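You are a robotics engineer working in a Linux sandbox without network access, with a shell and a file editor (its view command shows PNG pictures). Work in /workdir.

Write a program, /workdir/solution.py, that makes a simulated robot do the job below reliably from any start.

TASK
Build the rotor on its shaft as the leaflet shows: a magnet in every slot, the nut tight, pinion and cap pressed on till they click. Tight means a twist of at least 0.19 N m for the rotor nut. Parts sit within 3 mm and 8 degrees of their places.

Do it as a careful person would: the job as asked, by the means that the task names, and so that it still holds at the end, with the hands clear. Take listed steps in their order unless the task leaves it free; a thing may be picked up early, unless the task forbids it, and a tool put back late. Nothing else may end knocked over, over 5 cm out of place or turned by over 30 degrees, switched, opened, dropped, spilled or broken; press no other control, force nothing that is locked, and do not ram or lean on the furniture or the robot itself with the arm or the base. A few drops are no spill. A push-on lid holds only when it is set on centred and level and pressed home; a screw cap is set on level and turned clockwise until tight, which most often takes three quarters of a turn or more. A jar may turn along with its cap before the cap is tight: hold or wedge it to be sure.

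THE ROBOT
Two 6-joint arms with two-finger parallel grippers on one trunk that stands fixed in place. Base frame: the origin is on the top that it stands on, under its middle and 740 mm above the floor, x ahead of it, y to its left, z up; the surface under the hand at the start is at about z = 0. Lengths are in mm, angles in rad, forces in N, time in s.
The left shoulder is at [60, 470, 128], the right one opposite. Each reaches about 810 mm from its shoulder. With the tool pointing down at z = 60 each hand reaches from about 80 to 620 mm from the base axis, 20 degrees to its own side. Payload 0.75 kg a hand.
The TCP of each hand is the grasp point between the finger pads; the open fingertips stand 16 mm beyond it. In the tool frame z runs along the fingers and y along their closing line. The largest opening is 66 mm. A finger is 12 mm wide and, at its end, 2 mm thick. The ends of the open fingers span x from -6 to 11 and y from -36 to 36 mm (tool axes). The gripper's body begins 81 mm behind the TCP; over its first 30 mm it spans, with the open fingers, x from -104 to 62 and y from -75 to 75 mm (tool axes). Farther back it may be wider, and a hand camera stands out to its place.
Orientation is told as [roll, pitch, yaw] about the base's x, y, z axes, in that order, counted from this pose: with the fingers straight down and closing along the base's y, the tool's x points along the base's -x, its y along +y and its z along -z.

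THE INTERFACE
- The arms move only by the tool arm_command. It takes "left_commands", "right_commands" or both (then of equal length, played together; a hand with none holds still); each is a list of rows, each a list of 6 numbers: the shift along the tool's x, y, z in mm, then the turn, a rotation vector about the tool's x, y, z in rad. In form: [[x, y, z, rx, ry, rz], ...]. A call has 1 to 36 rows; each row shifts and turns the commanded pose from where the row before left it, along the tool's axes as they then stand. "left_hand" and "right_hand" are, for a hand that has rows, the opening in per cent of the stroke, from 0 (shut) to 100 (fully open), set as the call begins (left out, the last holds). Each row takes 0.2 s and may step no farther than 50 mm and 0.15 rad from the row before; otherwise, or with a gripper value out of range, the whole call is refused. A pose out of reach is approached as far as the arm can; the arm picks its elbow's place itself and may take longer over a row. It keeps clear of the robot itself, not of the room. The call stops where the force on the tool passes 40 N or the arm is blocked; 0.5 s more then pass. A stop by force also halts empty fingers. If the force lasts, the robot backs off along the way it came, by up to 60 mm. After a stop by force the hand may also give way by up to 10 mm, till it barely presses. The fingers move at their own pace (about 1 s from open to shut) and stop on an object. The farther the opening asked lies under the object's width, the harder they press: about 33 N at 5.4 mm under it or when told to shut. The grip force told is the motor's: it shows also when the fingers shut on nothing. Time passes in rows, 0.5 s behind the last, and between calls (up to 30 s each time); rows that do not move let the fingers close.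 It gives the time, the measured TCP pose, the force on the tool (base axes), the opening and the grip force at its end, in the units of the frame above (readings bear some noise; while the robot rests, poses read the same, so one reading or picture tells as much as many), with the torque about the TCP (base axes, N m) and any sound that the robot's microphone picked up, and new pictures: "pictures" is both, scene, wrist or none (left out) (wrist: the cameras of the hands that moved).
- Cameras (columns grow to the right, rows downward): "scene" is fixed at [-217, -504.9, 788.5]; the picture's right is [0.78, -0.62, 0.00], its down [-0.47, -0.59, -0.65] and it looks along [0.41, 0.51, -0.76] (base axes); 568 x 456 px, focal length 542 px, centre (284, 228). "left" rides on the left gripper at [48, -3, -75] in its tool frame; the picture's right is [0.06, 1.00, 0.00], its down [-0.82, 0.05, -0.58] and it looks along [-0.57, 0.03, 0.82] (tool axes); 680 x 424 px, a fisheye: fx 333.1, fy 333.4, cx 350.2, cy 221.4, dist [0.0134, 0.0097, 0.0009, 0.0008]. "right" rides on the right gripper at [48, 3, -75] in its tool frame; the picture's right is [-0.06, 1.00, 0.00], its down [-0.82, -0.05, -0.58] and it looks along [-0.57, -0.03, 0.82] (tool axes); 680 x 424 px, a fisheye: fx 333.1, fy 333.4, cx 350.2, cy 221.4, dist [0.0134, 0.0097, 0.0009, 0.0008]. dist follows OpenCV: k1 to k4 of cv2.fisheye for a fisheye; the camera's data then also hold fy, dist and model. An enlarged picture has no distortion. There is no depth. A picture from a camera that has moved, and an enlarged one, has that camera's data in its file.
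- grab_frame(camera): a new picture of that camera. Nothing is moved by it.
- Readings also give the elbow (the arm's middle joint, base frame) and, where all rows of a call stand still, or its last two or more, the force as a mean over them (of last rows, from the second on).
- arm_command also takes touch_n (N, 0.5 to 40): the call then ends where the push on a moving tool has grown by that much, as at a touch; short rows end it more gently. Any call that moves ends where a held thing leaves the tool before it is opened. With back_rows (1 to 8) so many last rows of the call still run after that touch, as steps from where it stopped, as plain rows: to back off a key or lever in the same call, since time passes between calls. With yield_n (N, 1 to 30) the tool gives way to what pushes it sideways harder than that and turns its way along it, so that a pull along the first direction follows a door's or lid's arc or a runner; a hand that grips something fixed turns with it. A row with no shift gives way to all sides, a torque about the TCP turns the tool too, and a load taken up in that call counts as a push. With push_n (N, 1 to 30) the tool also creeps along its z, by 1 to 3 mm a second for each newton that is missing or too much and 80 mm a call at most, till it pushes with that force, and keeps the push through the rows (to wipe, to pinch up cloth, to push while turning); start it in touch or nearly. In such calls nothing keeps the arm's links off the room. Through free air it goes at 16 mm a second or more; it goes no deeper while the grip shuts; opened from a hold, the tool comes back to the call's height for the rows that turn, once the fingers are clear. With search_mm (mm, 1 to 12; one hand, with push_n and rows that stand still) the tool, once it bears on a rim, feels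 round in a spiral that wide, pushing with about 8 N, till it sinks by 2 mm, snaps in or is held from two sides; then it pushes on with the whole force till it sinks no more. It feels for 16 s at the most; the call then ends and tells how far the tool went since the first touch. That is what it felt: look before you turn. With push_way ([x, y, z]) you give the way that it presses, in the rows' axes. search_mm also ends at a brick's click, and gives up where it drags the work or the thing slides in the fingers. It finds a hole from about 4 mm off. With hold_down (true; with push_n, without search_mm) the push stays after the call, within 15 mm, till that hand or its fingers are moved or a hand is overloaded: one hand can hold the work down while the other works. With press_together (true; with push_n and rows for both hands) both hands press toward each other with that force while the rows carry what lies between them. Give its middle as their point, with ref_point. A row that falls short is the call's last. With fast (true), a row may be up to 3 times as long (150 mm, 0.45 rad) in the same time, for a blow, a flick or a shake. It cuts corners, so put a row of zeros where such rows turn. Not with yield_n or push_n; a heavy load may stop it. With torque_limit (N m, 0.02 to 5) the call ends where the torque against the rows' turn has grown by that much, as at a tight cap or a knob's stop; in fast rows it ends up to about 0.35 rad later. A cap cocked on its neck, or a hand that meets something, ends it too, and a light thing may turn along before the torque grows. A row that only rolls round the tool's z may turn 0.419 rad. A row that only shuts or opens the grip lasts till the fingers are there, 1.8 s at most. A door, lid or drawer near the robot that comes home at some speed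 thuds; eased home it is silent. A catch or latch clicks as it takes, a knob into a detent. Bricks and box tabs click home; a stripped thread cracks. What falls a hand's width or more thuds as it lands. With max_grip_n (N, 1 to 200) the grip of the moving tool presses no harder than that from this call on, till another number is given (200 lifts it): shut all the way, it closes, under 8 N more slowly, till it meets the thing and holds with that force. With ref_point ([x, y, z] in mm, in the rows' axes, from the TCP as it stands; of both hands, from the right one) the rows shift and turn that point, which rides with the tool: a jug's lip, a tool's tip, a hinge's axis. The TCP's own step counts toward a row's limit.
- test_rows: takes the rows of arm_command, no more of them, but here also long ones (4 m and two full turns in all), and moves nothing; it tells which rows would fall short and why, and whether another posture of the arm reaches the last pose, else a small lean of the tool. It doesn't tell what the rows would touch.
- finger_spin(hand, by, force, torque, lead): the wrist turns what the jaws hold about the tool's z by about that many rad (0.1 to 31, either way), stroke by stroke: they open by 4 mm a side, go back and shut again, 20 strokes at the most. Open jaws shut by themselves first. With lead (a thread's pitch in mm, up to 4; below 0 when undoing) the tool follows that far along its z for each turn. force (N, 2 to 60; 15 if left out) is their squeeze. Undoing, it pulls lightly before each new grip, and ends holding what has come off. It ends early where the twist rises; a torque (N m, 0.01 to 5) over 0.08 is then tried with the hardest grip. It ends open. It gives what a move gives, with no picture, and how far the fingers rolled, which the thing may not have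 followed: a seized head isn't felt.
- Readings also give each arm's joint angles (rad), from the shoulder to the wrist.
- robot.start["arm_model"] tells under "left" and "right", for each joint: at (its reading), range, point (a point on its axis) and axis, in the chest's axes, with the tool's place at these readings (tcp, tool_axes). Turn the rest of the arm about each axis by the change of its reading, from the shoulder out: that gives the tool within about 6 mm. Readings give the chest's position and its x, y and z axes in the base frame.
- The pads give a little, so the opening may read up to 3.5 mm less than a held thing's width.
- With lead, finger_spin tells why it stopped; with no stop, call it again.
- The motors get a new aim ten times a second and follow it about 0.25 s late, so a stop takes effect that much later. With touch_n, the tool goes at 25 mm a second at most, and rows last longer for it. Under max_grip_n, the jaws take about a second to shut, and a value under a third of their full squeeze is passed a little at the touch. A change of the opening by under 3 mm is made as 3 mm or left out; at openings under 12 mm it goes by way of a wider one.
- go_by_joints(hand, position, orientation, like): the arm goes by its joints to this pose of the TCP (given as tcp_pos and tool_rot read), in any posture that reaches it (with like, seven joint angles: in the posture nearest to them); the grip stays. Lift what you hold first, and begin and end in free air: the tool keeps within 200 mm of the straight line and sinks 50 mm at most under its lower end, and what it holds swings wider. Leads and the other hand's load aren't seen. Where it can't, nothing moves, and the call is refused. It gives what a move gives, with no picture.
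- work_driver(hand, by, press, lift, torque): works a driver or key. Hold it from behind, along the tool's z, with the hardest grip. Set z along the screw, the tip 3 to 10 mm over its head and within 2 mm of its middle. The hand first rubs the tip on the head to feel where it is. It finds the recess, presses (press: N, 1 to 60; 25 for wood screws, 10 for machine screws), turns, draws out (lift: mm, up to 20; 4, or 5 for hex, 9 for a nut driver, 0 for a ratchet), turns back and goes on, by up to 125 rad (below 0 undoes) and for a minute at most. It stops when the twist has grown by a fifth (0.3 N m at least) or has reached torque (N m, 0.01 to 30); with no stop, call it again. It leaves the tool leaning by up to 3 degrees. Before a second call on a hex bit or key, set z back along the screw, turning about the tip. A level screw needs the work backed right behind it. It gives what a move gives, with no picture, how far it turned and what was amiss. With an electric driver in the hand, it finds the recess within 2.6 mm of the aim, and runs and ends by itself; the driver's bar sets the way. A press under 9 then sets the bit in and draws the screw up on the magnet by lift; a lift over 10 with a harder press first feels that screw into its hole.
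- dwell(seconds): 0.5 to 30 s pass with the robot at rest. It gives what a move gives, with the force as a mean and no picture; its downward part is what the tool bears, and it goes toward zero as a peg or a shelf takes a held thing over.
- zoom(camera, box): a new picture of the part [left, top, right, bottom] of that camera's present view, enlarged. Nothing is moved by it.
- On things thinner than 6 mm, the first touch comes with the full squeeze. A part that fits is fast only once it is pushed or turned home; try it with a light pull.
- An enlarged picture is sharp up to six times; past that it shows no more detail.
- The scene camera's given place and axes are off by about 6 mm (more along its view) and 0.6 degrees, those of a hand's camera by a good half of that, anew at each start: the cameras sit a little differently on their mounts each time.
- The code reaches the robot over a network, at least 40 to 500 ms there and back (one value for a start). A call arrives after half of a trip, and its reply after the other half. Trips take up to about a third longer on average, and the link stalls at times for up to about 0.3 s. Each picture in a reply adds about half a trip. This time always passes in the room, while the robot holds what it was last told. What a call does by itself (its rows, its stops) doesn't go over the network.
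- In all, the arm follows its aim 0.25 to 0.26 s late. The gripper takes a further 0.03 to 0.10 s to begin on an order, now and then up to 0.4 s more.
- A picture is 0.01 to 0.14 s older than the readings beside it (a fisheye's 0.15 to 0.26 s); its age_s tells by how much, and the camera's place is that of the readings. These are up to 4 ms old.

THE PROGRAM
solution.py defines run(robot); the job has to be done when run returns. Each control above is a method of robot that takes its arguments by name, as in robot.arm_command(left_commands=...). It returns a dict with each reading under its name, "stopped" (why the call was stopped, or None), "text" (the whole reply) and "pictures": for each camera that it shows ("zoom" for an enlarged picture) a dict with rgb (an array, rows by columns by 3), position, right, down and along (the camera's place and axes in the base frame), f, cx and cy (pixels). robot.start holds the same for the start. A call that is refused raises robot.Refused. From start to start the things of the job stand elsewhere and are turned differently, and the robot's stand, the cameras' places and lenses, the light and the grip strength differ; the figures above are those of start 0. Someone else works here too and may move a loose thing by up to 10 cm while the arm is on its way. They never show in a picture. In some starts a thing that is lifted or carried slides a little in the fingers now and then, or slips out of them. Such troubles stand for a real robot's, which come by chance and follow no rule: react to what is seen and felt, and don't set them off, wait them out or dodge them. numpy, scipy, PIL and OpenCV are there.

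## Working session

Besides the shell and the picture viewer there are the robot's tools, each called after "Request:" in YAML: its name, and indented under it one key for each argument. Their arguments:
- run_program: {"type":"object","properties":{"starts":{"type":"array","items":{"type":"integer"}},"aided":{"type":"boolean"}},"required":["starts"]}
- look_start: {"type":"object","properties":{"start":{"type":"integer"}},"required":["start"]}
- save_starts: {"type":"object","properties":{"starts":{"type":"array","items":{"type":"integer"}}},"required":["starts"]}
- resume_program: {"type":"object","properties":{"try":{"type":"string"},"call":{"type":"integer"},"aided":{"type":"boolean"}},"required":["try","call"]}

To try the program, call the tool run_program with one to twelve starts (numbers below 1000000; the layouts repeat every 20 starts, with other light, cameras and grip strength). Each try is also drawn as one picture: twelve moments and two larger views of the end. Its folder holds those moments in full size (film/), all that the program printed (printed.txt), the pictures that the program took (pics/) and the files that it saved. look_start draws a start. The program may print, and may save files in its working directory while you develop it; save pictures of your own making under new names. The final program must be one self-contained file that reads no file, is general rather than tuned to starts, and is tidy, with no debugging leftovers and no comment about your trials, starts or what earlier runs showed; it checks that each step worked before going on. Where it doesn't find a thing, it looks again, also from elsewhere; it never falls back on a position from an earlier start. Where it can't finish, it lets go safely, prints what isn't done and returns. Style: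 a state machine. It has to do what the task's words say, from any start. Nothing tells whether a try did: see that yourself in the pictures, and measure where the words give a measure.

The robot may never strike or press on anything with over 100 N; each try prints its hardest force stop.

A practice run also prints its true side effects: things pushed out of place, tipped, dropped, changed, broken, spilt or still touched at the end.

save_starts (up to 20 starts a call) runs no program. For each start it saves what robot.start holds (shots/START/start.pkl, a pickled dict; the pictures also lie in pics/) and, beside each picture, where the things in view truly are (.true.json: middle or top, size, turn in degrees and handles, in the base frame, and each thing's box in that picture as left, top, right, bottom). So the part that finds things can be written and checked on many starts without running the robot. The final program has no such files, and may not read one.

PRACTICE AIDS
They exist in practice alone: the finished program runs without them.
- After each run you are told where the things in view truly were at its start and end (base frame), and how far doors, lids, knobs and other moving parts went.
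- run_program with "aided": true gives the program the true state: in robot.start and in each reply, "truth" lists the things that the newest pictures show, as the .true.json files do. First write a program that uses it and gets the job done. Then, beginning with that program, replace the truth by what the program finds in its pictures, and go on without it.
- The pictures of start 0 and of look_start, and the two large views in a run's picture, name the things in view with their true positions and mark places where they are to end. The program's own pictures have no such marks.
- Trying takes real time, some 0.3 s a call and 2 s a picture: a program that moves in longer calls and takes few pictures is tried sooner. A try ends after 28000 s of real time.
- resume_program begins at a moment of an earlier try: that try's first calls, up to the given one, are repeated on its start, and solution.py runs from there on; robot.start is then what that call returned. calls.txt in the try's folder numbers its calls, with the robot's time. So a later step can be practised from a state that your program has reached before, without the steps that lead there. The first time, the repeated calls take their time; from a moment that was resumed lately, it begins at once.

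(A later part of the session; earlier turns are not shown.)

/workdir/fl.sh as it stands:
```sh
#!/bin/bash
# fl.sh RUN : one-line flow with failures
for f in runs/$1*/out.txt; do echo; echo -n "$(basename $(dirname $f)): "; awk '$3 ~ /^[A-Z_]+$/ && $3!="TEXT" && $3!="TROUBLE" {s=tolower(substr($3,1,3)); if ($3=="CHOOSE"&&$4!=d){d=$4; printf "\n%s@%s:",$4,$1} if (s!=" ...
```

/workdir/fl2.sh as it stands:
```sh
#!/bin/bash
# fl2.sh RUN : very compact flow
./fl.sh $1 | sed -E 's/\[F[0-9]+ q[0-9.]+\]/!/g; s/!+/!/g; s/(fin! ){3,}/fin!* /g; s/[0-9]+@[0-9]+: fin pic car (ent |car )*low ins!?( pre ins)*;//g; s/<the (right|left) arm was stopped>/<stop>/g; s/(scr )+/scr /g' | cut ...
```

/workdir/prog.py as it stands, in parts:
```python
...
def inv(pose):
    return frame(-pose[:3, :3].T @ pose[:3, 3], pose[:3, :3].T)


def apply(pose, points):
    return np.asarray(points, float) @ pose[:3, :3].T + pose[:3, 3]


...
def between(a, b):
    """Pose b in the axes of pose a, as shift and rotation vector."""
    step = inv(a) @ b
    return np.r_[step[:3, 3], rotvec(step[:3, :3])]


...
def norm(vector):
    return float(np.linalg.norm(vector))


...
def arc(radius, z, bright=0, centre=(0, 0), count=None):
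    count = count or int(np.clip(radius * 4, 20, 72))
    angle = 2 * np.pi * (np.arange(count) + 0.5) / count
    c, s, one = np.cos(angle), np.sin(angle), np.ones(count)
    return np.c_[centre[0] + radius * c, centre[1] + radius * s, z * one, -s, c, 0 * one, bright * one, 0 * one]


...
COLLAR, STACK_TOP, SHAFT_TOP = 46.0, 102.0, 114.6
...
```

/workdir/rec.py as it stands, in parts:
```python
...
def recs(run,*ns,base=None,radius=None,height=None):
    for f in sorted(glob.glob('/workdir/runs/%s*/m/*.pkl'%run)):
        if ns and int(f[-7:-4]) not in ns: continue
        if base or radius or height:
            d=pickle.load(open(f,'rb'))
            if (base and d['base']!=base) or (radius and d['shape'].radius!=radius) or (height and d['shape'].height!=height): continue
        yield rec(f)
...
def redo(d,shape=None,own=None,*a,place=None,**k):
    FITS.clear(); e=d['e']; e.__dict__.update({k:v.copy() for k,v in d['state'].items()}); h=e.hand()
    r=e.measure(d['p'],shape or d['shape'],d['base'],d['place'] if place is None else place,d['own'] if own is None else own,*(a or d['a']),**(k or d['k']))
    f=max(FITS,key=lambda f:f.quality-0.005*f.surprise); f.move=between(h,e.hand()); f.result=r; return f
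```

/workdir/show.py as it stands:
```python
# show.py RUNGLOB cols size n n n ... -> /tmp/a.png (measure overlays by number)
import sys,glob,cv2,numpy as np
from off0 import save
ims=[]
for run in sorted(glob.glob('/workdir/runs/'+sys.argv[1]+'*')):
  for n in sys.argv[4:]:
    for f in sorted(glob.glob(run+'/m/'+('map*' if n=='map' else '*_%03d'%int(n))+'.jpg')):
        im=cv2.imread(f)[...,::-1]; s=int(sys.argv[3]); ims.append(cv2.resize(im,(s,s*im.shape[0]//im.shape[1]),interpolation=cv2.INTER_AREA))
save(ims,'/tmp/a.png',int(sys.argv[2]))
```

```bash
cd /workdir; cat > /tmp/t1.py <<'E'
from rec import *
import copy
for run in ('039','045'):
  for d in recs(run,radius=59):
    sh=d['shape']; tops=[t for r,f,t in sh.posts if r==29]
    if not tops or sh.level>100: continue
    top=max(tops)
    f0=redo(d); s2=copy.copy(sh); s2.face=arc(28,top); s2.level=top
    f1=redo(d,s2)
    dd=between(f0.pose,f1.pose)
    tip=apply(inv(f0.pose)@f1.pose,[0,0,SHAFT_TOP])-[0,0,SHAFT_TOP]
    bad=f0.result is None or f1.result is None or norm(tip[:2])>0.12 or abs(dd[5])>0.006
    if bad: print(d['f'][14:],top,'old q%.2f v%.2f s%.0f'%(f0.quality,f0.seen,f0.surprise),f0.result is None,'new q%.2f v%.2f s%.0f'%(f1.quality,f1.seen,f1.surprise),f1.result is None,tip,round(dd[5]*1e3,1))
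    else: print('.',end='')
E
time python3 - < /tmp/t1.py
```

```text
.....039_start71/m/0346_138.pkl 94.0 old q1.00 v0.55 s0 False new q0.15 v0.57 s6 True [-1.6   0.81  1.13] 5.6
.....039_start72/m/0368_144.pkl 94.0 old q1.00 v0.54 s1 False new q0.31 v0.55 s8 True [-1.63 -0.02 -0.15] 3.9
.039_start72/m/0378_149.pkl 94.0 old q1.00 v0.52 s1 False new q0.00 v0.00 s0 True [-4.02  0.53 -0.08] -0.4
039_start72/m/0381_151.pkl 94.0 old q1.00 v0.52 s0 False new q0.00 v0.00 s0 True [-4.78 -3.15 -0.04] -0.0
.039_start72/m/0387_155.pkl 94.0 old q1.00 v0.52 s1 False new q0.00 v0.00 s0 True [-4.61 -5.16 -0.46] 0.3
.039_start74/m/0095_026.pkl 54.0 old q1.00 v0.11 s0 True new q0.00 v0.00 s0 True [-5.29 -4.9   0.33] 0.7
.039_start74/m/0106_030.pkl 54.0 old q1.00 v0.10 s1 True new q0.00 v0.00 s0 True [-5.61 -4.96  0.04] 0.7
039_start74/m/0114_032.pkl 54.0 old q1.00 v0.09 s1 True new q0.00 v0.00 s0 True [-5.71 -4.93  0.34] 0.6
....039_start74/m/0398_150.pkl 94.0 old q1.00 v0.31 s0 False new q0.00 v0.00 s0 True [ 4.76 -4.43  0.29] -0.9
039_start74/m/0406_152.pkl 94.0 old q1.00 v0.36 s1 False new q0.00 v0.00 s0 True [ 4.9  -4.67 -0.07] 0.0
.....039_start75/m/0344_140.pkl 94.0 old q1.00 v0.56 s0 False new q0.07 v0.57 s24 True [-2.43 -2.22 -1.81] 3.5
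.039_start75/m/0354_144.pkl 94.0 old q1.00 v0.57 s0 False new q0.07 v0.57 s17 True [-2.24 -1.9  -1.55] 4.1
.039_start75/m/0361_148.pkl 94.0 old q1.00 v0.57 s0 False new q0.07 v0.58 s14 True [-1.96 -1.52 -1.24] 3.2
...039_start76/m/0238_084.pkl 74.0 old q0.99 v0.51 s0 False new q0.39 v0.52 s4 True [-0.09 -1.6  -0.26] 1.5
.039_start76/m/0251_088.pkl 74.0 old q0.98 v0.51 s0 False new q0.38 v0.52 s8 True [-0.41 -0.76 -2.78] 1.0
.039_start76/m/0262_092.pkl 74.0 old q0.99 v0.51 s0 False new q0.39 v0.52 s5 True [-0.1  -1.64 -0.26] 1.3
.039_start76/m/0271_096.pkl 74.0 old q0.99 v0.51 s0 False new q0.39 v0.52 s9 True [-0.35 -0.68 -2.69] 0.1
.039_start76/m/0284_100.pkl 74.0 old q0.98 v0.50 s0 False new q0.42 v0.50 s8 True [-0.38 -1.35 -2.81] 0.3
039_start76/m/0291_102.pkl 74.0 old q0.98 v0.51 s1 False new q0.41 v0.51 s13 True [-0.1  -0.81 -0.52] 0.4
.039_start76/m/0300_106.pkl 74.0 old q0.99 v0.51 s0 False new q0.39 v0.52 s8 True [-0.36 -0.86 -2.67] 0.5
.039_start76/m/0310_110.pkl 74.0 old q0.99 v0.52 s0 False new q0.39 v0.52 s9 True [-0.38 -0.66 -2.77] 0.6
.039_start76/m/0323_114.pkl 74.0 old q0.97 v0.51 s0 False new q0.40 v0.52 s8 True [-0.41 -0.92 -2.78] 0.6
......039_start77/m/0392_144.pkl 94.0 old q0.98 v0.54 s0 False new q0.08 v0.60 s14 True [ 2.94 -1.38 -2.39] -2.4
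.....039_start78/m/0354_135.pkl 94.0 old q1.00 v0.55 s0 False new q0.08 v0.57 s9 True [-1.89 -1.38  0.35] 2.4
...039_start79/m/0212_080.pkl 74.0 old q0.96 v0.53 s0 False new q0.42 v0.54 s6 True [-0.05 -1.75 -0.07] 0.6
.039_start79/m/0357_140.pkl 94.0 old q0.93 v0.56 s0 False new q0.36 v0.57 s9 True [-0.65 -2.18 -2.91] 2.3
.....039_start80/m/0393_141.pkl 94.0 old q1.00 v0.54 s0 False new q0.11 v0.56 s16 True [-2.36 -1.55 -2.88] 4.6
....039_start81/m/0233_083.pkl 74.0 old q0.96 v0.51 s0 False new q0.12 v0.53 s10 True [-1.42  0.67  2.64] 2.2
.039_start81/m/0367_138.pkl 94.0 old q0.94 v0.21 s0 False new q0.00 v0.00 s0 True [ 4.58 -4.81 -0.39] -1.3
...039_start82/m/0236_086.pkl 74.0 old q0.98 v0.51 s0 False new q0.35 v0.52 s3 True [-0.04 -1.4  -0.24] 0.6
.039_start82/m/0369_141.pkl 94.0 old q0.93 v0.57 s0 False new q0.13 v0.61 s7 True [ 1.83 -0.74 -2.63] -0.6
039_start82/m/0374_143.pkl 94.0 old q0.96 v0.58 s0 False new q0.00 v0.00 s0 True [ 1.25 -0.62 -0.44] -1.4
...039_start93/m/0208_083.pkl 74.0 old q1.00 v0.51 s0 False new q0.34 v0.51 s14 True [-1.64  0.12 -2.51] 2.1
.039_start93/m/0215_087.pkl 74.0 old q1.00 v0.51 s0 False new q0.35 v0.52 s13 True [-1.14  0.08 -2.48] 1.8
.039_start93/m/0227_091.pkl 74.0 old q1.00 v0.51 s0 False new q0.32 v0.52 s3 True [-1.29 -0.04 -0.04] 1.7
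...039_start93/m/0243_099.pkl 74.0 old q1.00 v0.51 s0 False new q0.37 v0.52 s5 True [-1.71 -0.07 -0.02] 2.5
.039_start93/m/0252_103.pkl 74.0 old q1.00 v0.51 s0 False new q0.34 v0.52 s4 True [-1.86 -0.07 -0.02] 2.7
.....039_start93/m/0275_115.pkl 74.0 old q1.00 v0.50 s0 False new q0.35 v0.51 s6 True [-1.79 -0.08 -0.02] 2.2
.039_start93/m/0283_119.pkl 74.0 old q1.00 v0.51 s1 False new q0.32 v0.51 s19 True [-1.59 -0.02 -2.49] 2.3
.....045_start100/m/0285_094.pkl 74.0 old q1.00 v0.51 s0 False new q0.38 v0.51 s11 True [-1.56  0.06 -2.44] 1.3
...045_start101/m/0320_102.pkl 74.0 old q0.99 v0.54 s0 False new q0.22 v0.55 s8 True [ 2.11 -1.09  1.6 ] 3.3
045_start101/m/0531_181.pkl 94.0 old q0.00 v0.00 s0 True new q1.00 v0.32 s0 False [0.09 4.85 0.24] 1.8
045_start101/m/0535_183.pkl 94.0 old q0.00 v0.00 s0 True new q1.00 v0.35 s0 False [-0.75  5.06  0.25] 1.6
045_start101/m/0539_185.pkl 94.0 old q0.00 v0.00 s0 True new q1.00 v0.41 s0 False [-0.8   4.76  0.29] 2.1
......045_start102/m/0522_170.pkl 94.0 old q0.97 v0.55 s0 False new q0.18 v0.56 s13 True [-1.25  2.06  2.4 ] 0.3
.............045_start105/m/0641_241.pkl 94.0 old q1.00 v0.18 s0 False new q0.00 v0.00 s0 True [ 5.06  4.63 -0.13] -0.4
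045_start105/m/0645_243.pkl 94.0 old q1.00 v0.18 s3 False new q0.00 v0.00 s0 True [ 4.51  4.65 -0.05] 0.3
......045_start107/m/0327_112.pkl 74.0 old q0.10 v0.69 s1 True new q0.11 v0.66 s5 True [-3.87 -3.49  1.37] -13.0
045_start107/m/0331_114.pkl 74.0 old q0.12 v0.69 s2 True new q0.10 v0.68 s2 True [-4.3  -3.59 -3.1 ] -13.4
045_start107/m/0362_121.pkl 74.0 old q0.20 v0.69 s4 True new q0.09 v0.68 s4 True [ 1.56 -4.42  7.55] 19.7
045_start107/m/0366_123.pkl 74.0 old q0.20 v0.69 s3 True new q0.09 v0.69 s1 True [ 0.22 -4.56  0.58] 8.4
045_start107/m/0370_125.pkl 74.0 old q0.18 v0.70 s2 True new q0.09 v0.70 s1 True [ 0.23 -5.27  1.21] 15.8
045_start107/m/0403_132.pkl 74.0 old q0.18 v0.72 s3 True new q0.08 v0.70 s4 True [ 2.69 -4.64  8.1 ] 19.4
045_start107/m/0407_134.pkl 74.0 old q0.21 v0.70 s2 True new q0.07 v0.71 s3 True [ 3.22 -5.08  4.73] 19.5
045_start107/m/0411_136.pkl 74.0 old q0.15 v0.72 s4 True new q0.07 v0.71 s3 True [ 3.18 -4.92  5.88] -7.1
045_start107/m/0445_143.pkl 74.0 old q0.10 v0.72 s2 True new q0.11 v0.70 s4 True [1.1  1.24 1.35] -11.5
.....045_start96/m/0604_176.pkl 94.0 old q0.00 v0.00 s0 True new q0.96 v0.51 s2 False [-1.61  1.55  4.59] 2.1
045_start96/m/0608_178.pkl 94.0 old q0.00 v0.00 s0 True new q0.96 v0.50 s2 False [-1.53  2.58  4.29] 0.4
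045_start96/m/0612_180.pkl 94.0 old q0.00 v0.00 s0 True new q0.95 v0.50 s2 False [-0.88  2.23  4.29] 0.9
....045_start97/m/0693_260.pkl 94.0 old q0.00 v0.00 s0 True new q0.96 v0.31 s0 False [-0.18  1.2   1.69] -1.7
045_start97/m/0697_262.pkl 94.0 old q0.00 v0.00 s0 True new q1.00 v0.30 s0 False [-0.92  5.23  1.91] -1.5
045_start97/m/0701_264.pkl 94.0 old q0.00 v0.00 s0 True new q1.00 v0.33 s0 False [-0.61  5.01  1.84] -1.0
045_start97/m/0724_268.pkl 94.0 old q0.00 v0.00 s0 True new q1.00 v0.33 s1 False [0.2  1.08 1.48] 7.0
045_start97/m/0728_270.pkl 94.0 old q0.00 v0.00 s0 True new q0.98 v0.30 s0 False [-0.23  5.22  1.09] -2.0
045_start97/m/0732_272.pkl 94.0 old q0.00 v0.00 s0 True new q1.00 v0.34 s0 False [-4.12  5.33  1.4 ] -2.2
045_start97/m/0776_280.pkl 94.0 old q0.00 v0.00 s0 True new q0.84 v0.56 s0 False [-0.81 -4.14 -0.16] 0.2
045_start97/m/0780_282.pkl 94.0 old q0.00 v0.00 s0 True new q0.87 v0.57 s0 False [-0.7  -0.56  0.28] -0.4
045_start97/m/0784_284.pkl 94.0 old q0.00 v0.00 s0 True new q0.90 v0.57 s0 False [-1.56  1.87 -0.09] -1.4
...045_start98/m/0079_024.pkl 54.0 old q0.00 v0.00 s0 True new q0.00 v0.00 s0 True [-6.4 -6.4  0. ] 0.0
045_start98/m/0083_026.pkl 54.0 old q0.00 v0.00 s0 True new q0.00 v0.00 s0 True [-7.2 -7.2 -0. ] 0.0
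.....045_start98/m/0516_178.pkl 94.0 old q0.98 v0.56 s0 False new q0.30 v0.59 s5 True [-1.98 -0.05 -0.04] 1.7
..045_start98/m/0527_184.pkl 94.0 old q0.97 v0.55 s0 False new q0.34 v0.55 s8 True [-0.31 -1.47 -2.58] 0.6
.045_start98/m/0535_188.pkl 94.0 old q0.99 v0.55 s0 False new q0.13 v0.58 s10 True [-2.23 -1.64 -1.62] 2.9
.045_start98/m/0544_192.pkl 94.0 old q0.98 v0.55 s0 False new q0.28 v0.56 s3 True [-1.94 -0.1   0.39] 1.3
045_start98/m/0550_194.pkl 94.0 old q0.98 v0.55 s2 False new q0.00 v0.00 s0 True [-1.08 -0.64 -0.24] 1.8
.045_start98/m/0560_198.pkl 94.0 old q0.99 v0.52 s0 False new q0.13 v0.58 s12 True [-2.17 -1.59 -1.76] 2.1
......045_start99/m/0488_173.pkl 94.0 old q0.98 v0.55 s0 False new q0.34 v0.55 s6 True [-0.64 -1.37 -2.74] 1.0
real	0m27.428s
user	0m17.930s
sys	0m2.045s
```

```bash
cd /workdir; grep -E "r14 q|SCREW|TIGHTEN|LOWER 16|short" runs/045_start105/out.txt | tail -28 | cut -c1-130; ls runs/045_start105; tail -25 runs/045_start105/printed.txt | cut -c1-200
```

```text
 264  503.6   = short 10.357
 318  625.9   = short 0.492
 346  678.3   = short 8.484
 363  709.4   = short 8.599
 442  872.6   = short 11.221
 469  929.6   = short 7.613
 547 1096.5   = short 9.71
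 605 1260.0   = short 10.217
 648 1345.7   = short 1.359
 652 1351.7   see 245 l bench r14 q1.00 v1.00 s0 hand[ 0.   0.1 -0.1  0.4 -0.1  0.1] own[  -0.2    0.    -0.    -0.1   -0.1 -140.4
 656 1358.2   see 246 l hand r14 q0.95 v0.82 s1 hand[-0.  0.  0. -0. -0. -0.] own[-0.5  0.1  0.2 -0.3 -1.5  5.1]
 658 1366.3   see 247 l hand r14 q0.79 v0.81 s0 hand[ 0.  0.  0.  0. -0. -0.] own[-0.  -0.  -0.1 -0.1 -0.2 -3.1]
 663 1373.6   see 249 l hand r14 q0.86 v0.82 s0 hand[ 0. -0. -0. -0.  0. -0.] own[ 0.  -0.  -0.  -0.2  0.1 -0.6]
 664 1376.2 LOWER 16 nut
 664 1376.2   = short 6.199
 664 1376.2 SCREW 16 nut
 665 1378.4 SCREW 16 nut
 670 1383.4   see 252 l fixture r14 q0.99 v1.00 s1 hand[ 0.3 -0.1 -0.   0.3  0.1  0.8] own[ 0.2  0.2 -0.5  1.9  2.2 17.4]
 673 1389.8 SCREW 16 nut
 678 1394.7   see 254 l fixture r14 q0.99 v1.00 s1 hand[ 0.1 -0.1  0.   0.1  0.1  0.4] own[ 0.2  0.  -1.2  2.3  1.  12.7]
 681 1400.8 SCREW 16 nut
 686 1405.8   see 256 l fixture r14 q0.99 v1.00 s1 hand[ 0.1 -0.  -0.   0.  -0.  -0. ] own[ 0.1  0.1 -1.4  1.9  0.2  4.5]
 689 1412.2 SCREW 16 nut
 694 1417.1   see 258 l fixture r14 q0.99 v1.00 s1 hand[ 0.1 -0.1  0.   0.   0.   0.3] own[ 0.3  0.  -1.2  0.7  0.2  3.3]
 698 1425.7 SCREW 16 nut
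 703 1430.6   see 260 l fixture r14 q0.99 v1.00 s1 hand[ 0.1 -0.1  0.  -0.1  0.1  0.2] own[ 0.2 -0.  -1.3  1.9  0.4  7.9]
 709 1448.4 TIGHTEN 16 nut
 717 1455.3   see 261 l fixture r14 q0.96 v1.00 s1 hand[ 1.7  0.8  0.6  1.8 -6.4  0.7] own[   0.    -0.1    1.     4.3    2.6 -257
calls.txt
ck
film
film.png
log.pkl
m
out.txt
pics
printed.txt
solution.py
crash TypeError('cannot unpack non-iterable NoneType object')
```

```bash
cd /workdir; python3 - <<'E'
import cv2,glob,numpy as np
fs=['045_start98/m/*_024.jpg','039_start74/m/*_026.jpg','045_start107/m/*_112.jpg','045_start107/m/*_121.jpg','045_start97/m/*_260.jpg','045_start97/m/*_280.jpg','039_start76/m/*_084.jpg','039_start72/m/*_144.jpg']
ims=[cv2.resize(cv2.imread(glob.glob('runs/'+f)[0]),(400,400)) for f in fs]
cv2.imwrite('/tmp/a.png',np.vstack([np.hstack(ims[:4]),np.hstack(ims[4:])]))
E
sed -n 235,262p runs/045_start107/out.txt | cut -c1-150
```

```text
 304  621.3 CHOOSE 8 core
 304  621.3 FETCH 8 core
 304  621.3 CHOOSE 8 core
 304  621.3 FETCH 8 core
 306  624.7   see 106 r bench r28 q1.00 v1.00 s47 hand[-13.1  -1.3 -10.9  -5.3  81.2  16. ] own[   9.6  -22.    -4.5   18.6  107.6 -969.1]
 308  630.0   see 107 r bench r28 q1.00 v1.00 s2 hand[-1.9 -4.6  1.  -4.6  0.8 -7.7] own[-1.4  0.6 -0.4 16.6 34.2  6.7]
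 317  653.2 RIGHT 8 core
 319  656.8   see 108 r bench r28 q1.00 v1.00 s8 hand[ -2.8   1.5   1.6  12.5  18.6 -10.3] own[  5.1  -3.9  -4.8 -45.8  10.1 -31.1]
 319  656.8 FIND 8 core
 321  661.4   see 109 r bench r28 q1.00 v1.00 s14 hand[ -4.5   3.3   4.6  18.7  32.3 -23.9] own[  4.1   8.9   0.2  -2.6   0.4 -20.1]
 321  661.4 PICK 8 core
 325  669.4   see 110 r hand r28 q0.88 v0.90 s5 hand[ 0.1 -0.3  0.  -0.3 -0.2 -0. ] own[-0.6 -0.1  0.7 -1.8 -9.5  2.8]
 325  669.4 CARRY 8 core
 327  676.7   see 111 r hand r28 q0.88 v0.90 s0 hand[-0.  -0.  -0.  -0.1 -0.1 -0. ] own[ 0.1 -0.  -0.1 -0.9 -2.9 -0.6]
 327  676.7   see 112 r fixture r59 q0.10 v0.69 s1 FAIL
 327  676.7 TROUBLE the seat of the core does not show
 327  676.7 RECOVER 8 core
 329  679.4 CARRY 8 core
 331  681.4   see 113 r hand r28 q0.87 v0.90 s0 hand[-0.  -0.  -0.  -0.1 -0.  -0. ] own[ 0.  -0.  -0.  -0.5 -0.9  0.1]
 331  681.4   see 114 r fixture r59 q0.12 v0.69 s2 FAIL
 331  681.4 TROUBLE the seat of the core does not show
 331  681.4 RECOVER 8 core
 333  684.1 PUT_BACK 8 core
 337  696.7 CHOOSE 8 core
 337  696.7 FETCH 8 core
 340  708.2   see 115 r bench r28 q1.00 v1.00 s1 hand[ 0.9 -0.5  0.5 -3.5 -4.1 -1. ] own[  1.9  -1.4   0.4 -15.    0.3 -10. ]
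 343  721.3   see 116 r bench r28 q1.00 v1.00 s0 hand[ 1.1 -0.2 -0.2 -0.9 -1.9 -1.5] own[ 0.1  0.8 -0.1  5.4 -1.  -0.3]
 351  738.0 RIGHT 8 core
```

View /tmp/a.png

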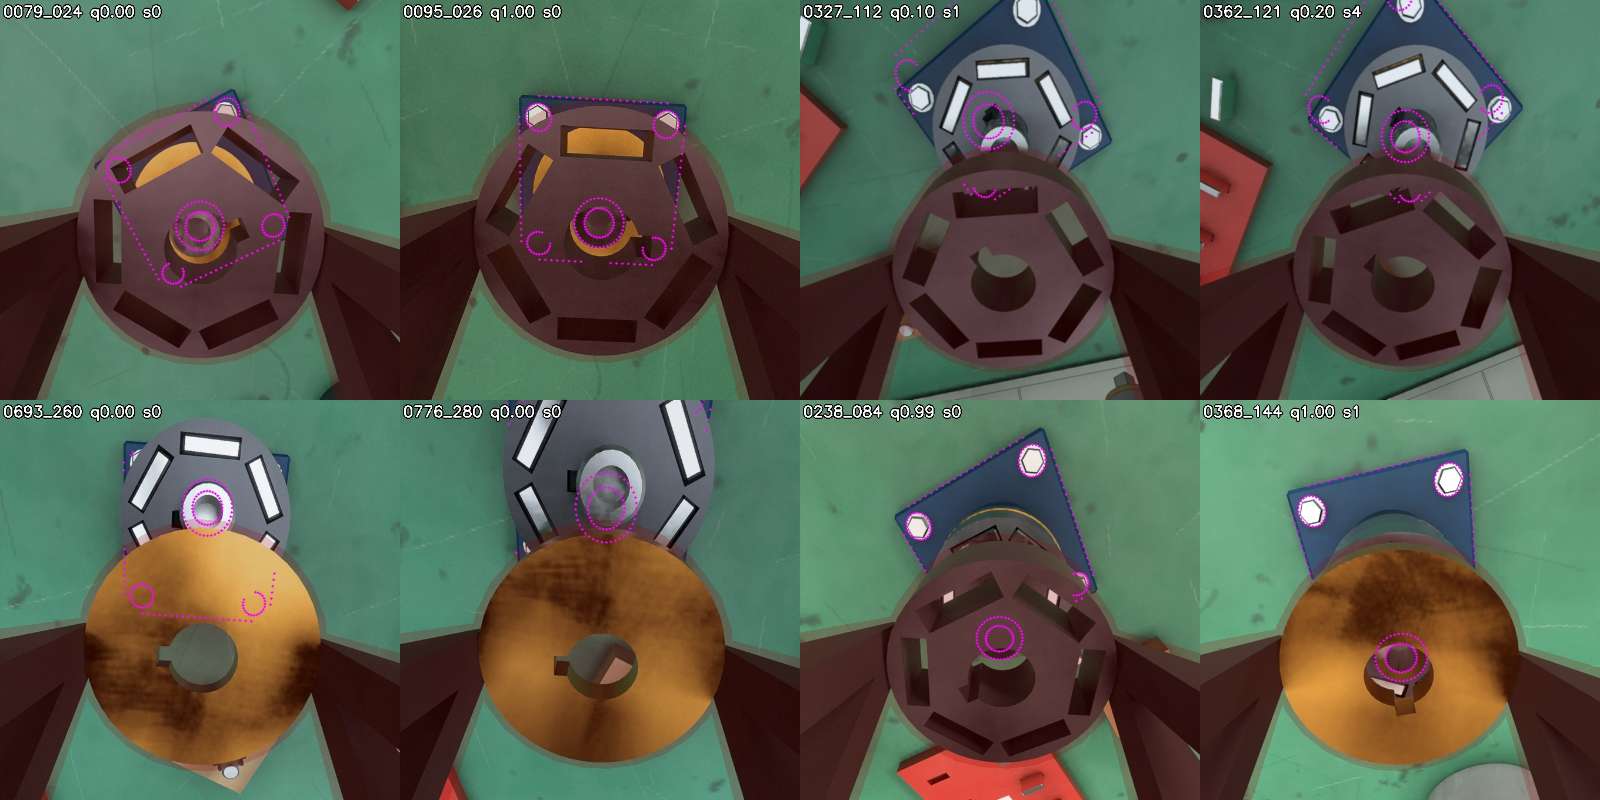

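```bash
cd /workdir; awk '/ 9 magnet/{f=1} f' runs/045_start100/out.txt | grep -E "miss|sunk|TROUBLE|ENTER|CARRY|PICK|CHOOSE|INJ" | cut -c1-100 | awk '{printf "%s | ", $0; if (NR%3==0) print ""}' | sed 's/  */ /g' | head -30; awk '/ 9 magnet/{f=1} f' runs/045_start100/out.txt | grep see | head -14 | cut -c1-140; cat runs/0{38,39,45}*/out.txt | grep " see " | grep -v FAIL | sed -E 's/.* (bench|hand|fixture) r([0-9]+) .* s([0-9]+) .*/\1 \2 \3/' | awk '{n[$1" "$2]++; if($3>20)a[$1" "$2]++; if($3>30)b[$1" "$2]++} END{for(k in n) print k,n[k],a[k]+0,b[k]+0}' | sort
```

```text
 291 658.9 CHOOSE 9 magnet | 294 671.3 PICK 9 magnet | 298 678.5 CARRY 9 magnet | 
 299 684.6 INJECT drop 0.93 [190.2, -78.9, 145.4] | 301 688.0 TROUBLE the right arm was stopped | 347 796.5 CHOOSE 9 magnet | 
 349 802.6 PICK 9 magnet | 353 809.8 CARRY 9 magnet | 355 816.0 ENTER 9 magnet | 
 359 823.3 = miss [-0.58 -0.05] | 359 823.3 = sunk 1.02 | 359 823.3 ENTER 9 magnet | 
 362 828.4 = miss [-0.12 0.1 ] | 362 828.4 = sunk 0.998 | 362 828.4 ENTER 9 magnet | 
 365 833.4 = miss [-0.2 0.18] | 365 833.4 = sunk 0.532 | 365 833.4 ENTER 9 magnet | 
 370 842.0 = miss [-0.07 -0.24] | 370 842.0 = sunk 0.744 | 370 842.0 ENTER 9 magnet | 
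 379 857.8 = miss [0.54 0.1 ] | 379 857.8 = sunk 0.839 | 379 857.8 ENTER 9 magnet | 
 383 864.5 = miss [0.19 0.06] | 383 864.5 = sunk 0.887 | 383 864.5 ENTER 9 magnet | 
 387 871.3 = miss [ 0.04 -0.6 ] | 387 871.3 = sunk 1.633 | 387 871.3 ENTER 9 magnet | 
 391 878.2 = miss [-0.34 0.26] | 391 878.2 = sunk 0.69 | 391 878.2 ENTER 9 magnet | 
 398 890.4 = miss [ 0.06 -0.08] | 398 890.4 = sunk 0.742 | 398 890.4 ENTER 9 magnet | 
 404 900.8 = miss [0.4 0.17] | 404 900.8 = sunk 0.584 | 404 900.8 ENTER 9 magnet | 
 409 909.5 = miss [ 0.08 -0.29] | 409 909.5 = sunk 0.773 | 409 909.5 ENTER 9 magnet | 
 413 916.2 = miss [ 0.29 -0.2 ] | 413 916.2 = sunk 1.229 | 413 916.2 ENTER 9 magnet | 
 420 928.5 = miss [-0.5 0.01] | 420 928.5 = sunk 0.983 | 420 928.5 ENTER 9 magnet | 
 425 937.1 = miss [-0.13 -0.23] | 425 937.1 = sunk 0.984 | 425 937.1 ENTER 9 magnet | 
 429 943.9 = miss [ 0.09 -0.32] | 429 943.9 = sunk 0.604 | 429 943.9 ENTER 9 magnet | 
 433 950.7 = miss [-0.01 -0.14] | 433 950.7 = sunk 0.964 | 433 950.7 ENTER 9 magnet | 
 438 959.4 = miss [ 0.09 -0.37] | 438 959.4 = sunk 0.659 | 438 959.4 ENTER 9 magnet | 
 443 968.0 = miss [-0.27 -0.6 ] | 443 968.0 = sunk 0.965 | 443 968.0 ENTER 9 magnet | 
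 455 988.0 TROUBLE the magnet does not enter | 455 988.0 = miss [-0.27 0.22] | 455 988.0 = sunk 0.984 | 
 294  671.3   see 096 r bench r10 q1.00 v1.00 s0 hand[-0.5  0.1 -0.4  0.3  2.2 -0. ] own[-0.5  0.4  0.   0.1  0.  12.5]
 298  678.5   see 097 r hand r10 q0.99 v1.00 s0 hand[-0. -0.  0. -0. -0.  0.] own[-0.1 -0.  -0.1  0.1 -0.3  2.9]
 305  692.7   see 098 r fixture r28 q0.83 v0.70 s1 hand[-0.4 -0.3  0.7  3.1 -2.2 -2.8] own[-0.  -0.   0.   0.5 -0.2  6.5]
 305  692.7   see 099 r fixture r10 q0.48 v1.00 s1 FAIL
 305  692.7   see 100 r fixture r10 q0.58 v1.00 s3 FAIL
 307  695.1   see 101 r fixture r28 q0.83 v0.69 s0 hand[ 0.  -0.   0.   0.7 -0.8 -0.1] own[ 0.   0.  -0.   0.3 -0.1 -0.2]
 307  695.1   see 102 r fixture r10 q0.42 v1.00 s1 FAIL
 307  695.1   see 103 r fixture r10 q0.60 v1.00 s2 FAIL
 309  697.6   see 104 r fixture r28 q0.79 v0.62 s0 hand[-0.   0.1  0.1  0.4 -0.4  0.1] own[-0.   0.  -0.   0.2 -0.1  0.4]
 309  697.6   see 105 r fixture r10 q0.46 v1.00 s2 FAIL
 309  697.6   see 106 r fixture r10 q0.66 v1.00 s2 FAIL
 311  700.2   see 107 r fixture r28 q0.84 v0.70 s0 hand[ 0.  -0.1 -0.1 -0.1 -0.1  0. ] own[ 0.  -0.   0.   0.2 -0.  -0. ]
 311  700.2   see 108 r fixture r10 q0.54 v1.00 s2 FAIL
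 311  700.2   see 109 r fixture r10 q0.53 v1.00 s6 FAIL
1004 2073.0 1 1 1
1048 2155.2 1 1 1
1053 2163.2 1 1 1
1055 2170.8 1 1 1
1060 2177.9 1 1 1
1065 2184.9 1 1 1
1075 2200.8 1 1 1
1087 2219.3 1 1 1
434 872.2 1 1 1
439 881.1 1 1 1
441 887.6 1 1 1
441 945.4 1 1 1
442 1022.8 1 1 1
443 890.2 1 1 1
445 983.6 1 1 1
446 954.9 1 1 1
448 899.0 1 1 1
448 960.8 1 1 1
449 1037.5 1 1 1
449 966.8 1 1 1
451 1043.9 1 1 1
451 995.1 1 1 1
453 1001.5 1 1 1
454 919.7 1 1 1
454 990.2 1 1 1
455 923.1 1 1 1
455 972.5 1 1 1
455 977.8 1 1 1
456 1052.9 1 1 1
456 921.8 1 1 1
457 915.7 1 1 1
457 985.2 1 1 1
458 1009.9 1 1 1
460 981.7 1 1 1
461 1014.1 1 1 1
461 1063.4 1 1 1
461 957.7 1 1 1
463 1007.1 1 1 1
463 933.2 1 1 1
464 938.8 1 1 1
465 1013.8 1 1 1
465 883.2 1 1 1
465 938.3 1 1 1
465 964.5 1 1 1
466 1000.4 1 1 1
466 1024.2 1 1 1
466 945.2 1 1 1
467 971.2 1 1 1
469 1080.5 1 1 1
469 998.8 1 1 1
470 908.2 1 1 1
470 951.1 1 1 1
472 978.9 1 1 1
474 1013.1 1 1 1
474 1029.6 1 1 1
474 897.8 1 1 1
474 926.9 1 1 1
474 952.4 1 1 1
475 1126.2 1 1 1
475 918.0 1 1 1
475 958.2 1 1 1
476 902.2 1 1 1
476 984.3 1 1 1
477 1045.5 1 1 1
477 1097.6 1 1 1
477 936.4 1 1 1
478 929.8 1 1 1
479 1003.8 1 1 1
479 923.0 1 1 1
479 961.0 1 1 1
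480 1019.4 1 1 1
480 1059.3 1 1 1
480 966.9 1 1 1
481 1024.2 1 1 1
481 1038.3 1 1 1
481 1105.6 1 1 1
481 929.2 1 1 1
481 992.5 1 1 1
482 1042.6 1 1 1
482 944.5 1 1 1
483 1109.5 1 1 1
483 1143.3 1 1 1
483 937.7 1 1 1
484 1013.0 1 1 1
484 1050.2 1 1 1
485 1029.2 1 1 1
485 1032.1 1 1 1
485 1068.3 1 1 1
485 1117.1 1 1 1
485 1152.2 1 1 1
485 915.5 1 1 1
485 953.8 1 1 1
486 1020.2 1 1 1
486 1063.0 1 1 1
486 947.1 1 1 1
487 1075.4 1 1 1
488 980.0 1 1 1
488 981.7 1 1 1
489 1159.8 1 1 1
489 941.5 1 1 1
489 959.2 1 1 1
490 1008.9 1 1 1
490 1055.8 1 1 1
490 1061.5 1 1 1
491 1028.0 1 1 1
491 1040.3 1 1 1
493 1073.0 1 1 1
493 1132.0 1 1 1
493 926.6 1 1 1
493 984.5 1 1 1
494 1031.9 1 1 1
494 1047.2 1 1 1
494 1050.9 1 1 1
494 1051.3 1 1 1
494 1064.3 1 1 1
494 1168.8 1 1 1
494 948.3 1 1 1
494 958.9 1 1 1
494 967.2 1 1 1
495 1018.9 1 1 1
495 1088.6 1 1 1
495 992.1 1 1 1
496 990.9 1 1 1
497 1051.2 1 1 1
497 931.5 1 1 1
497 998.9 1 1 1
498 1058.9 1 1 1
498 1141.9 1 1 1
499 1026.2 1 1 1
499 1040.6 1 1 1
499 1083.3 1 1 1
499 1180.2 1 1 1
499 956.9 1 1 1
499 966.7 1 1 1
500 1066.0 1 1 1
500 1096.0 1 1 1
500 996.7 1 1 1
501 1031.9 1 1 1
501 1058.9 1 1 1
502 1004.0 1 1 1
502 1077.9 1 1 1
502 939.1 1 1 1
503 1065.9 1 1 1
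503 982.6 1 1 1
504 1009.8 1 1 1
504 1092.7 1 1 1
505 1007.3 1 1 1
505 1038.0 1 1 1
505 1104.9 1 1 1
506 1067.1 1 1 1
507 1077.5 1 1 1
507 1085.6 1 1 1
508 1017.2 1 1 1
508 1057.1 1 1 1
508 1073.5 1 1 1
508 1199.5 1 1 1
510 1016.6 1 1 1
510 1046.7 1 1 1
510 1166.2 1 1 1
511 1076.0 1 1 1
511 1085.0 1 1 1
511 977.2 1 1 1
512 1081.4 1 1 1
512 1094.8 1 1 1
512 1137.5 1 1 1
513 1092.8 1 1 1
513 989.9 1 1 1
514 958.9 1 1 1
515 1023.7 1 1 1
515 1149.2 1 1 1
515 1193.1 1 1 1
515 1215.2 1 1 1
516 1029.8 1 1 1
517 1094.8 1 1 1
517 1138.6 1 1 1
518 1062.2 1 1 1
518 1091.2 1 1 1
518 1120.2 1 1 1
519 1103.7 1 1 1
519 1130.8 1 1 1
520 1033.1 1 1 1
520 1037.0 1 1 1
520 1158.7 1 1 1
521 1110.8 1 1 1
521 1188.6 1 1 1
521 1205.5 1 1 1
522 1099.0 1 1 1
522 1103.5 1 1 1
523 1098.5 1 1 1
523 1149.9 1 1 1
523 1170.3 1 1 1
524 1042.9 1 1 1
524 1117.6 1 1 1
524 1217.8 1 1 1
525 1060.3 1 1 1
526 1160.3 1 1 1
527 1120.5 1 1 1
527 980.2 1 1 1
528 1088.2 1 1 1
529 1050.8 1 1 1
529 1067.3 1 1 1
529 1110.8 1 1 1
530 1166.6 1 1 1
531 1052.8 1 1 1
531 1074.4 1 1 1
531 1230.8 1 1 1
532 1129.9 1 1 1
532 1186.2 1 1 1
533 1096.9 1 1 1
533 1118.6 1 1 1
534 1118.9 1 1 1
534 1136.6 1 1 1
535 1080.5 1 1 1
535 1104.3 1 1 1
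535 1128.0 1 1 1
535 1175.3 1 1 1
536 1192.6 1 1 1
536 1240.6 1 1 1
537 1077.2 1 1 1
538 1065.9 1 1 1
540 1069.3 1 1 1
540 1088.3 1 1 1
541 1113.3 1 1 1
541 1132.0 1 1 1
541 1201.9 1 1 1
543 1063.5 1 1 1
543 1087.5 1 1 1
543 1149.2 1 1 1
543 1189.9 1 1 1
545 1094.8 1 1 1
545 1125.4 1 1 1
545 1137.8 1 1 1
545 1257.7 1 1 1
547 1139.7 1 1 1
547 1143.1 1 1 1
548 1071.9 1 1 1
548 1129.5 1 1 1
548 1131.6 1 1 1
550 1078.4 1 1 1
550 1146.7 1 1 1
550 1197.6 1 1 1
551 1103.9 1 1 1
552 1148.7 1 1 1
553 1136.5 1 1 1
554 1112.0 1 1 1
554 1156.5 1 1 1
554 1205.5 1 1 1
555 1065.0 1 1 1
555 1144.3 1 1 1
556 1087.2 1 1 1
556 1111.5 1 1 1
556 1211.6 1 1 1
557 1152.7 1 1 1
557 1160.7 1 1 1
557 1232.9 1 1 1
558 1044.4 1 1 1
558 1144.2 1 1 1
559 1322.3 1 1 1
560 1094.3 1 1 1
560 1218.2 1 1 1
561 1075.2 1 1 1
562 1051.0 1 1 1
562 1168.8 1 1 1
562 1222.0 1 1 1
563 1083.1 1 1 1
563 1098.3 1 1 1
563 1162.3 1 1 1
564 1056.7 1 1 1
564 1124.3 1 1 1
564 1172.8 1 1 1
565 1083.5 1 1 1
565 1227.8 1 1 1
566 1337.1 1 1 1
567 1159.0 1 1 1
567 1231.2 1 1 1
568 1106.0 1 1 1
568 1170.8 1 1 1
568 1346.0 1 1 1
570 1091.7 1 1 1
570 1093.5 1 1 1
570 1181.8 1 1 1
570 1240.8 1 1 1
571 1066.6 1 1 1
571 1153.6 1 1 1
571 1351.4 1 1 1
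572 1095.4 1 1 1
572 1099.3 1 1 1
573 1139.2 1 1 1
574 1244.2 1 1 1
574 1247.0 1 1 1
575 1071.5 1 1 1
575 1160.7 1 1 1
575 1183.1 1 1 1
575 1226.7 1 1 1
576 1308.3 1 1 1
576 1361.7 1 1 1
577 1103.1 1 1 1
577 1167.1 1 1 1
578 1121.7 1 1 1
579 1078.1 1 1 1
579 1255.7 1 1 1
580 1236.3 1 1 1
581 1112.3 1 1 1
581 1228.6 1 1 1
582 1174.5 1 1 1
582 1222.5 1 1 1
583 1157.0 1 1 1
583 1247.4 1 1 1
584 1085.0 1 1 1
584 1199.1 1 1 1
584 1377.8 1 1 1
585 1116.0 1 1 1
585 1119.2 1 1 1
586 1134.7 1 1 1
586 1238.0 1 1 1
587 1182.6 1 1 1
587 1231.9 1 1 1
587 1253.7 1 1 1
587 1269.3 1 1 1
587 1306.5 1 1 1
588 1091.7 1 1 1
588 1244.5 1 1 1
589 1239.8 1 1 1
590 1169.1 1 1 1
591 1314.5 1 1 1
592 1129.1 1 1 1
592 1175.4 1 1 1
592 1262.1 1 1 1
592 1342.2 1 1 1
593 1320.6 1 1 1
595 1179.5 1 1 1
595 1197.3 1 1 1
595 1283.0 1 1 1
595 1323.5 1 1 1
596 1103.2 1 1 1
597 1136.3 1 1 1
597 1259.5 1 1 1
598 1254.8 1 1 1
598 1354.1 1 1 1
599 1329.7 1 1 1
600 1187.8 1 1 1
600 1252.5 1 1 1
600 1263.5 1 1 1
600 1305.8 1 1 1
600 1362.4 1 1 1
602 1111.3 1 1 1
603 1262.9 1 1 1
604 1147.1 1 1 1
604 1283.6 1 1 1
604 1338.6 1 1 1
604 1369.3 1 1 1
605 1261.8 1 1 1
605 1272.2 1 1 1
607 1118.7 1 1 1
607 1199.1 1 1 1
608 1272.8 1 1 1
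608 1319.8 1 1 1
609 1378.6 1 1 1
610 1326.5 1 1 1
611 1351.6 1 1 1
612 1279.0 1 1 1
613 1286.3 1 1 1
613 1330.8 1 1 1
616 1132.6 1 1 1
616 1284.7 1 1 1
616 1285.6 1 1 1
617 1215.8 1 1 1
620 1341.0 1 1 1
621 1293.1 1 1 1
623 1405.4 1 1 1
625 1349.2 1 1 1
629 1307.0 1 1 1
632 1362.1 1 1 1
669 1367.6 1 1 1
674 1376.0 1 1 1
676 1382.7 1 1 1
682 1391.7 1 1 1
687 1399.4 1 1 1
698 1430.7 1 1 1
699 1419.1 1 1 1
705 1443.2 1 1 1
707 1450.8 1 1 1
713 1460.2 1 1 1
718 1469.0 1 1 1
727 1485.9 1 1 1
748 1617.9 1 1 1
754 1628.2 1 1 1
756 1635.5 1 1 1
758 1638.1 1 1 1
761 1559.9 1 1 1
763 1645.9 1 1 1
765 1567.1 1 1 1
767 1574.0 1 1 1
770 1578.2 1 1 1
774 1664.2 1 1 1
775 1587.3 1 1 1
785 1604.1 1 1 1
966 2011.1 1 1 1
974 2023.9 1 1 1
976 2029.8 1 1 1
981 2036.9 1 1 1
986 2043.3 1 1 1
991 2051.2 1 1 1
bench 10 482 0 0
bench 13 46 0 0
bench 14 39 0 0
bench 15 36 0 0
bench 28 228 1 1
fixture 10 417 0 0
fixture 14 172 0 0
fixture 15 66 1 0
fixture 28 1722 3 2
fixture 59 934 2 0
hand 10 1479 0 0
hand 14 92 0 0
hand 15 85 0 0
hand 28 558 0 0
```

```bash
cd /workdir; W=1300 ./fl2.sh 045 | grep -E "^(runs/)?045_start10[0347]|10[0347]" | cut -c1-1300
```

```text
045_start100:  pre fin pic car <stop> rec sur fin pic car ent low ins;1@90: fin! sur fin pic car ent low ins;6@216: fin pic car inj <stop> rec sur fin pic car ent low ins;9@291: fin pic car inj <stop> rec ins! swe sur fin pic car ent ent ent ent ent ent ent ent ent ent ent ent ent ent ent ent ent ent ent <the magnet does not enter> giv put fin;
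045_start103:  pre fin pic car ent low ins;1@59: fin pic car inj <stop> rec ins! <the core is not on its seat> rec sur fin pic car ent low ins;5@188: fin pic car inj <stop> rec sur fin pic car ent low ins!;13@376: fin pic car inj <stop> rec sur fet397! rig fet414 rig rig! fin pic car ent low ins;14@459: sur sur fet477 sur sur fet494! sur sur sur fet521! fet523 sur sur <no magnet is to be found> giv fin;
045_start104:  pre fin pic <stop> rec sur fin pic car inj <stop> rec ins! <the ring is not on its seat> rec sur fet89! fet92 rig fin pic car ent low ins;3@175: fin pic car inj <stop> rec sur fin pic car ent low ins;12@368: fin pic car inj <stop> rec ins! swe sur fin pic car ent low ins!;13@447: sur fet455! rig rig! fin pic car ent low ins;14@500: sur sur sur sur sur sur sur sur fet569! <the fingers missed the fallen magnet> rec sur <no magnet is to be found> giv fin;
045_start107:  pre fin pic car ent low ins;6@174: fin pic car inj <stop> rec sur fin pic car ent low ins!;8@229: fin pic <the fingers missed the core> rec sur fin pic car inj <stop> rec ins! <the core is not on its seat> rec sur fin! fet280! fet284 sur fet292! <there is no way to a pose> rec sur fet304 fet304 rig fin pic car! <the seat of the core does not show> rec car! <the seat of the core does not show> rec put fet337 rig fin pic car! <the seat of the core does not show> rec car! <the seat of the core does not show> rec car! <the seat of the core does not show> rec put fet378 rig fin pic car! <the seat of the core does not show> rec car! <the seat of the core does not show> rec car! <the seat of the core does not show> rec put fet421 rig fin pic car! <the seat of the core does not show> giv put fin;
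```

```bash
cd /workdir; awk '/ 9 magnet/{f=1} f' runs/045_start100/out.txt | grep see | sed -n 16,30p | cut -c1-140;  python3 show.py 045_start100 3 480 98 99 118 119 120 121
```

```text
 313  702.8   see 111 r fixture r10 q0.48 v1.00 s0 FAIL
 313  702.8   see 112 r fixture r10 q0.42 v1.00 s25 FAIL
 349  802.6   see 113 r bench r10 q1.00 v1.00 s0 hand[-0.3 -0.1  0.  -0.1  1.2 -0. ] own[-0.7  0.4 -0.   0.1  0.  10.2]
 353  809.8   see 114 r hand r10 q0.98 v1.00 s1 hand[-0.  -0.   0.  -0.1 -0.1  0. ] own[-0.2 -0.  -0.2  0.  -4.6  0.3]
 355  816.0   see 115 r hand r10 q1.00 v1.00 s0 hand[ 0.  0.  0. -0. -0. -0.] own[-0.   0.   0.1 -0.  -0.7  0.2]
 355  816.0   see 116 r fixture r28 q0.95 v0.45 s0 hand[ 0.5  0.5  0.1  2.3 -0.2 -3.3] own[ 0.   0.  -0.  -0.1  0.1  7.4]
 357  818.4   see 117 r hand r10 q0.99 v1.00 s0 hand[ 0. -0. -0.  0.  0.  0.] own[ 0.  -0.  -0.1  0.1  0.1 -0.3]
 357  818.4   see 118 r fixture r28 q0.96 v0.45 s0 hand[-0.3  0.  -0.1 -0.3  0.5  0.2] own[-0.  -0.  -0.   0.1 -0.2  0.6]
 360  823.3   see 119 r hand r10 q0.99 v1.00 s0 hand[ 0. -0. -0.  0.  0.  0.] own[ 0.  -0.  -0.1  0.1  0.6  0.2]
 360  823.3   see 120 r fixture r28 q0.96 v0.47 s0 hand[-0.   0.   0.   0.1 -0.1  0.2] own[-0.  -0.  -0.   0.1 -0.1 -0.6]
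 363  828.4   see 121 r hand r10 q0.99 v1.00 s0 hand[-0.  0.  0. -0. -0. -0.] own[-0.   0.1  0.2 -0.2 -0.6  0.7]
 363  828.4   see 122 r fixture r28 q0.96 v0.49 s0 hand[-0.1  0.1 -0.  -0.   0.4  0.2] own[-0.1  0.   0.  -0.2  0.1 -0.3]
 368  837.1   see 123 r hand r10 q1.00 v1.00 s0 hand[-0. -0. -0.  0.  0.  0.] own[ 0.  -0.  -0.   0.   0.2 -0.2]
 368  837.1   see 124 r fixture r28 q0.96 v0.50 s1 hand[-0.1 -0.2 -0.  -0.4  0.4  0.2] own[-0.  -0.2 -0.   0.4 -0.2 -0.7]
 377  852.8   see 125 r hand r10 q0.97 v1.00 s0 hand[ 0. -0. -0.  0.  0.  0.] own[ 0.1 -0.1 -0.3  0.2  1.5 -0.2]
```

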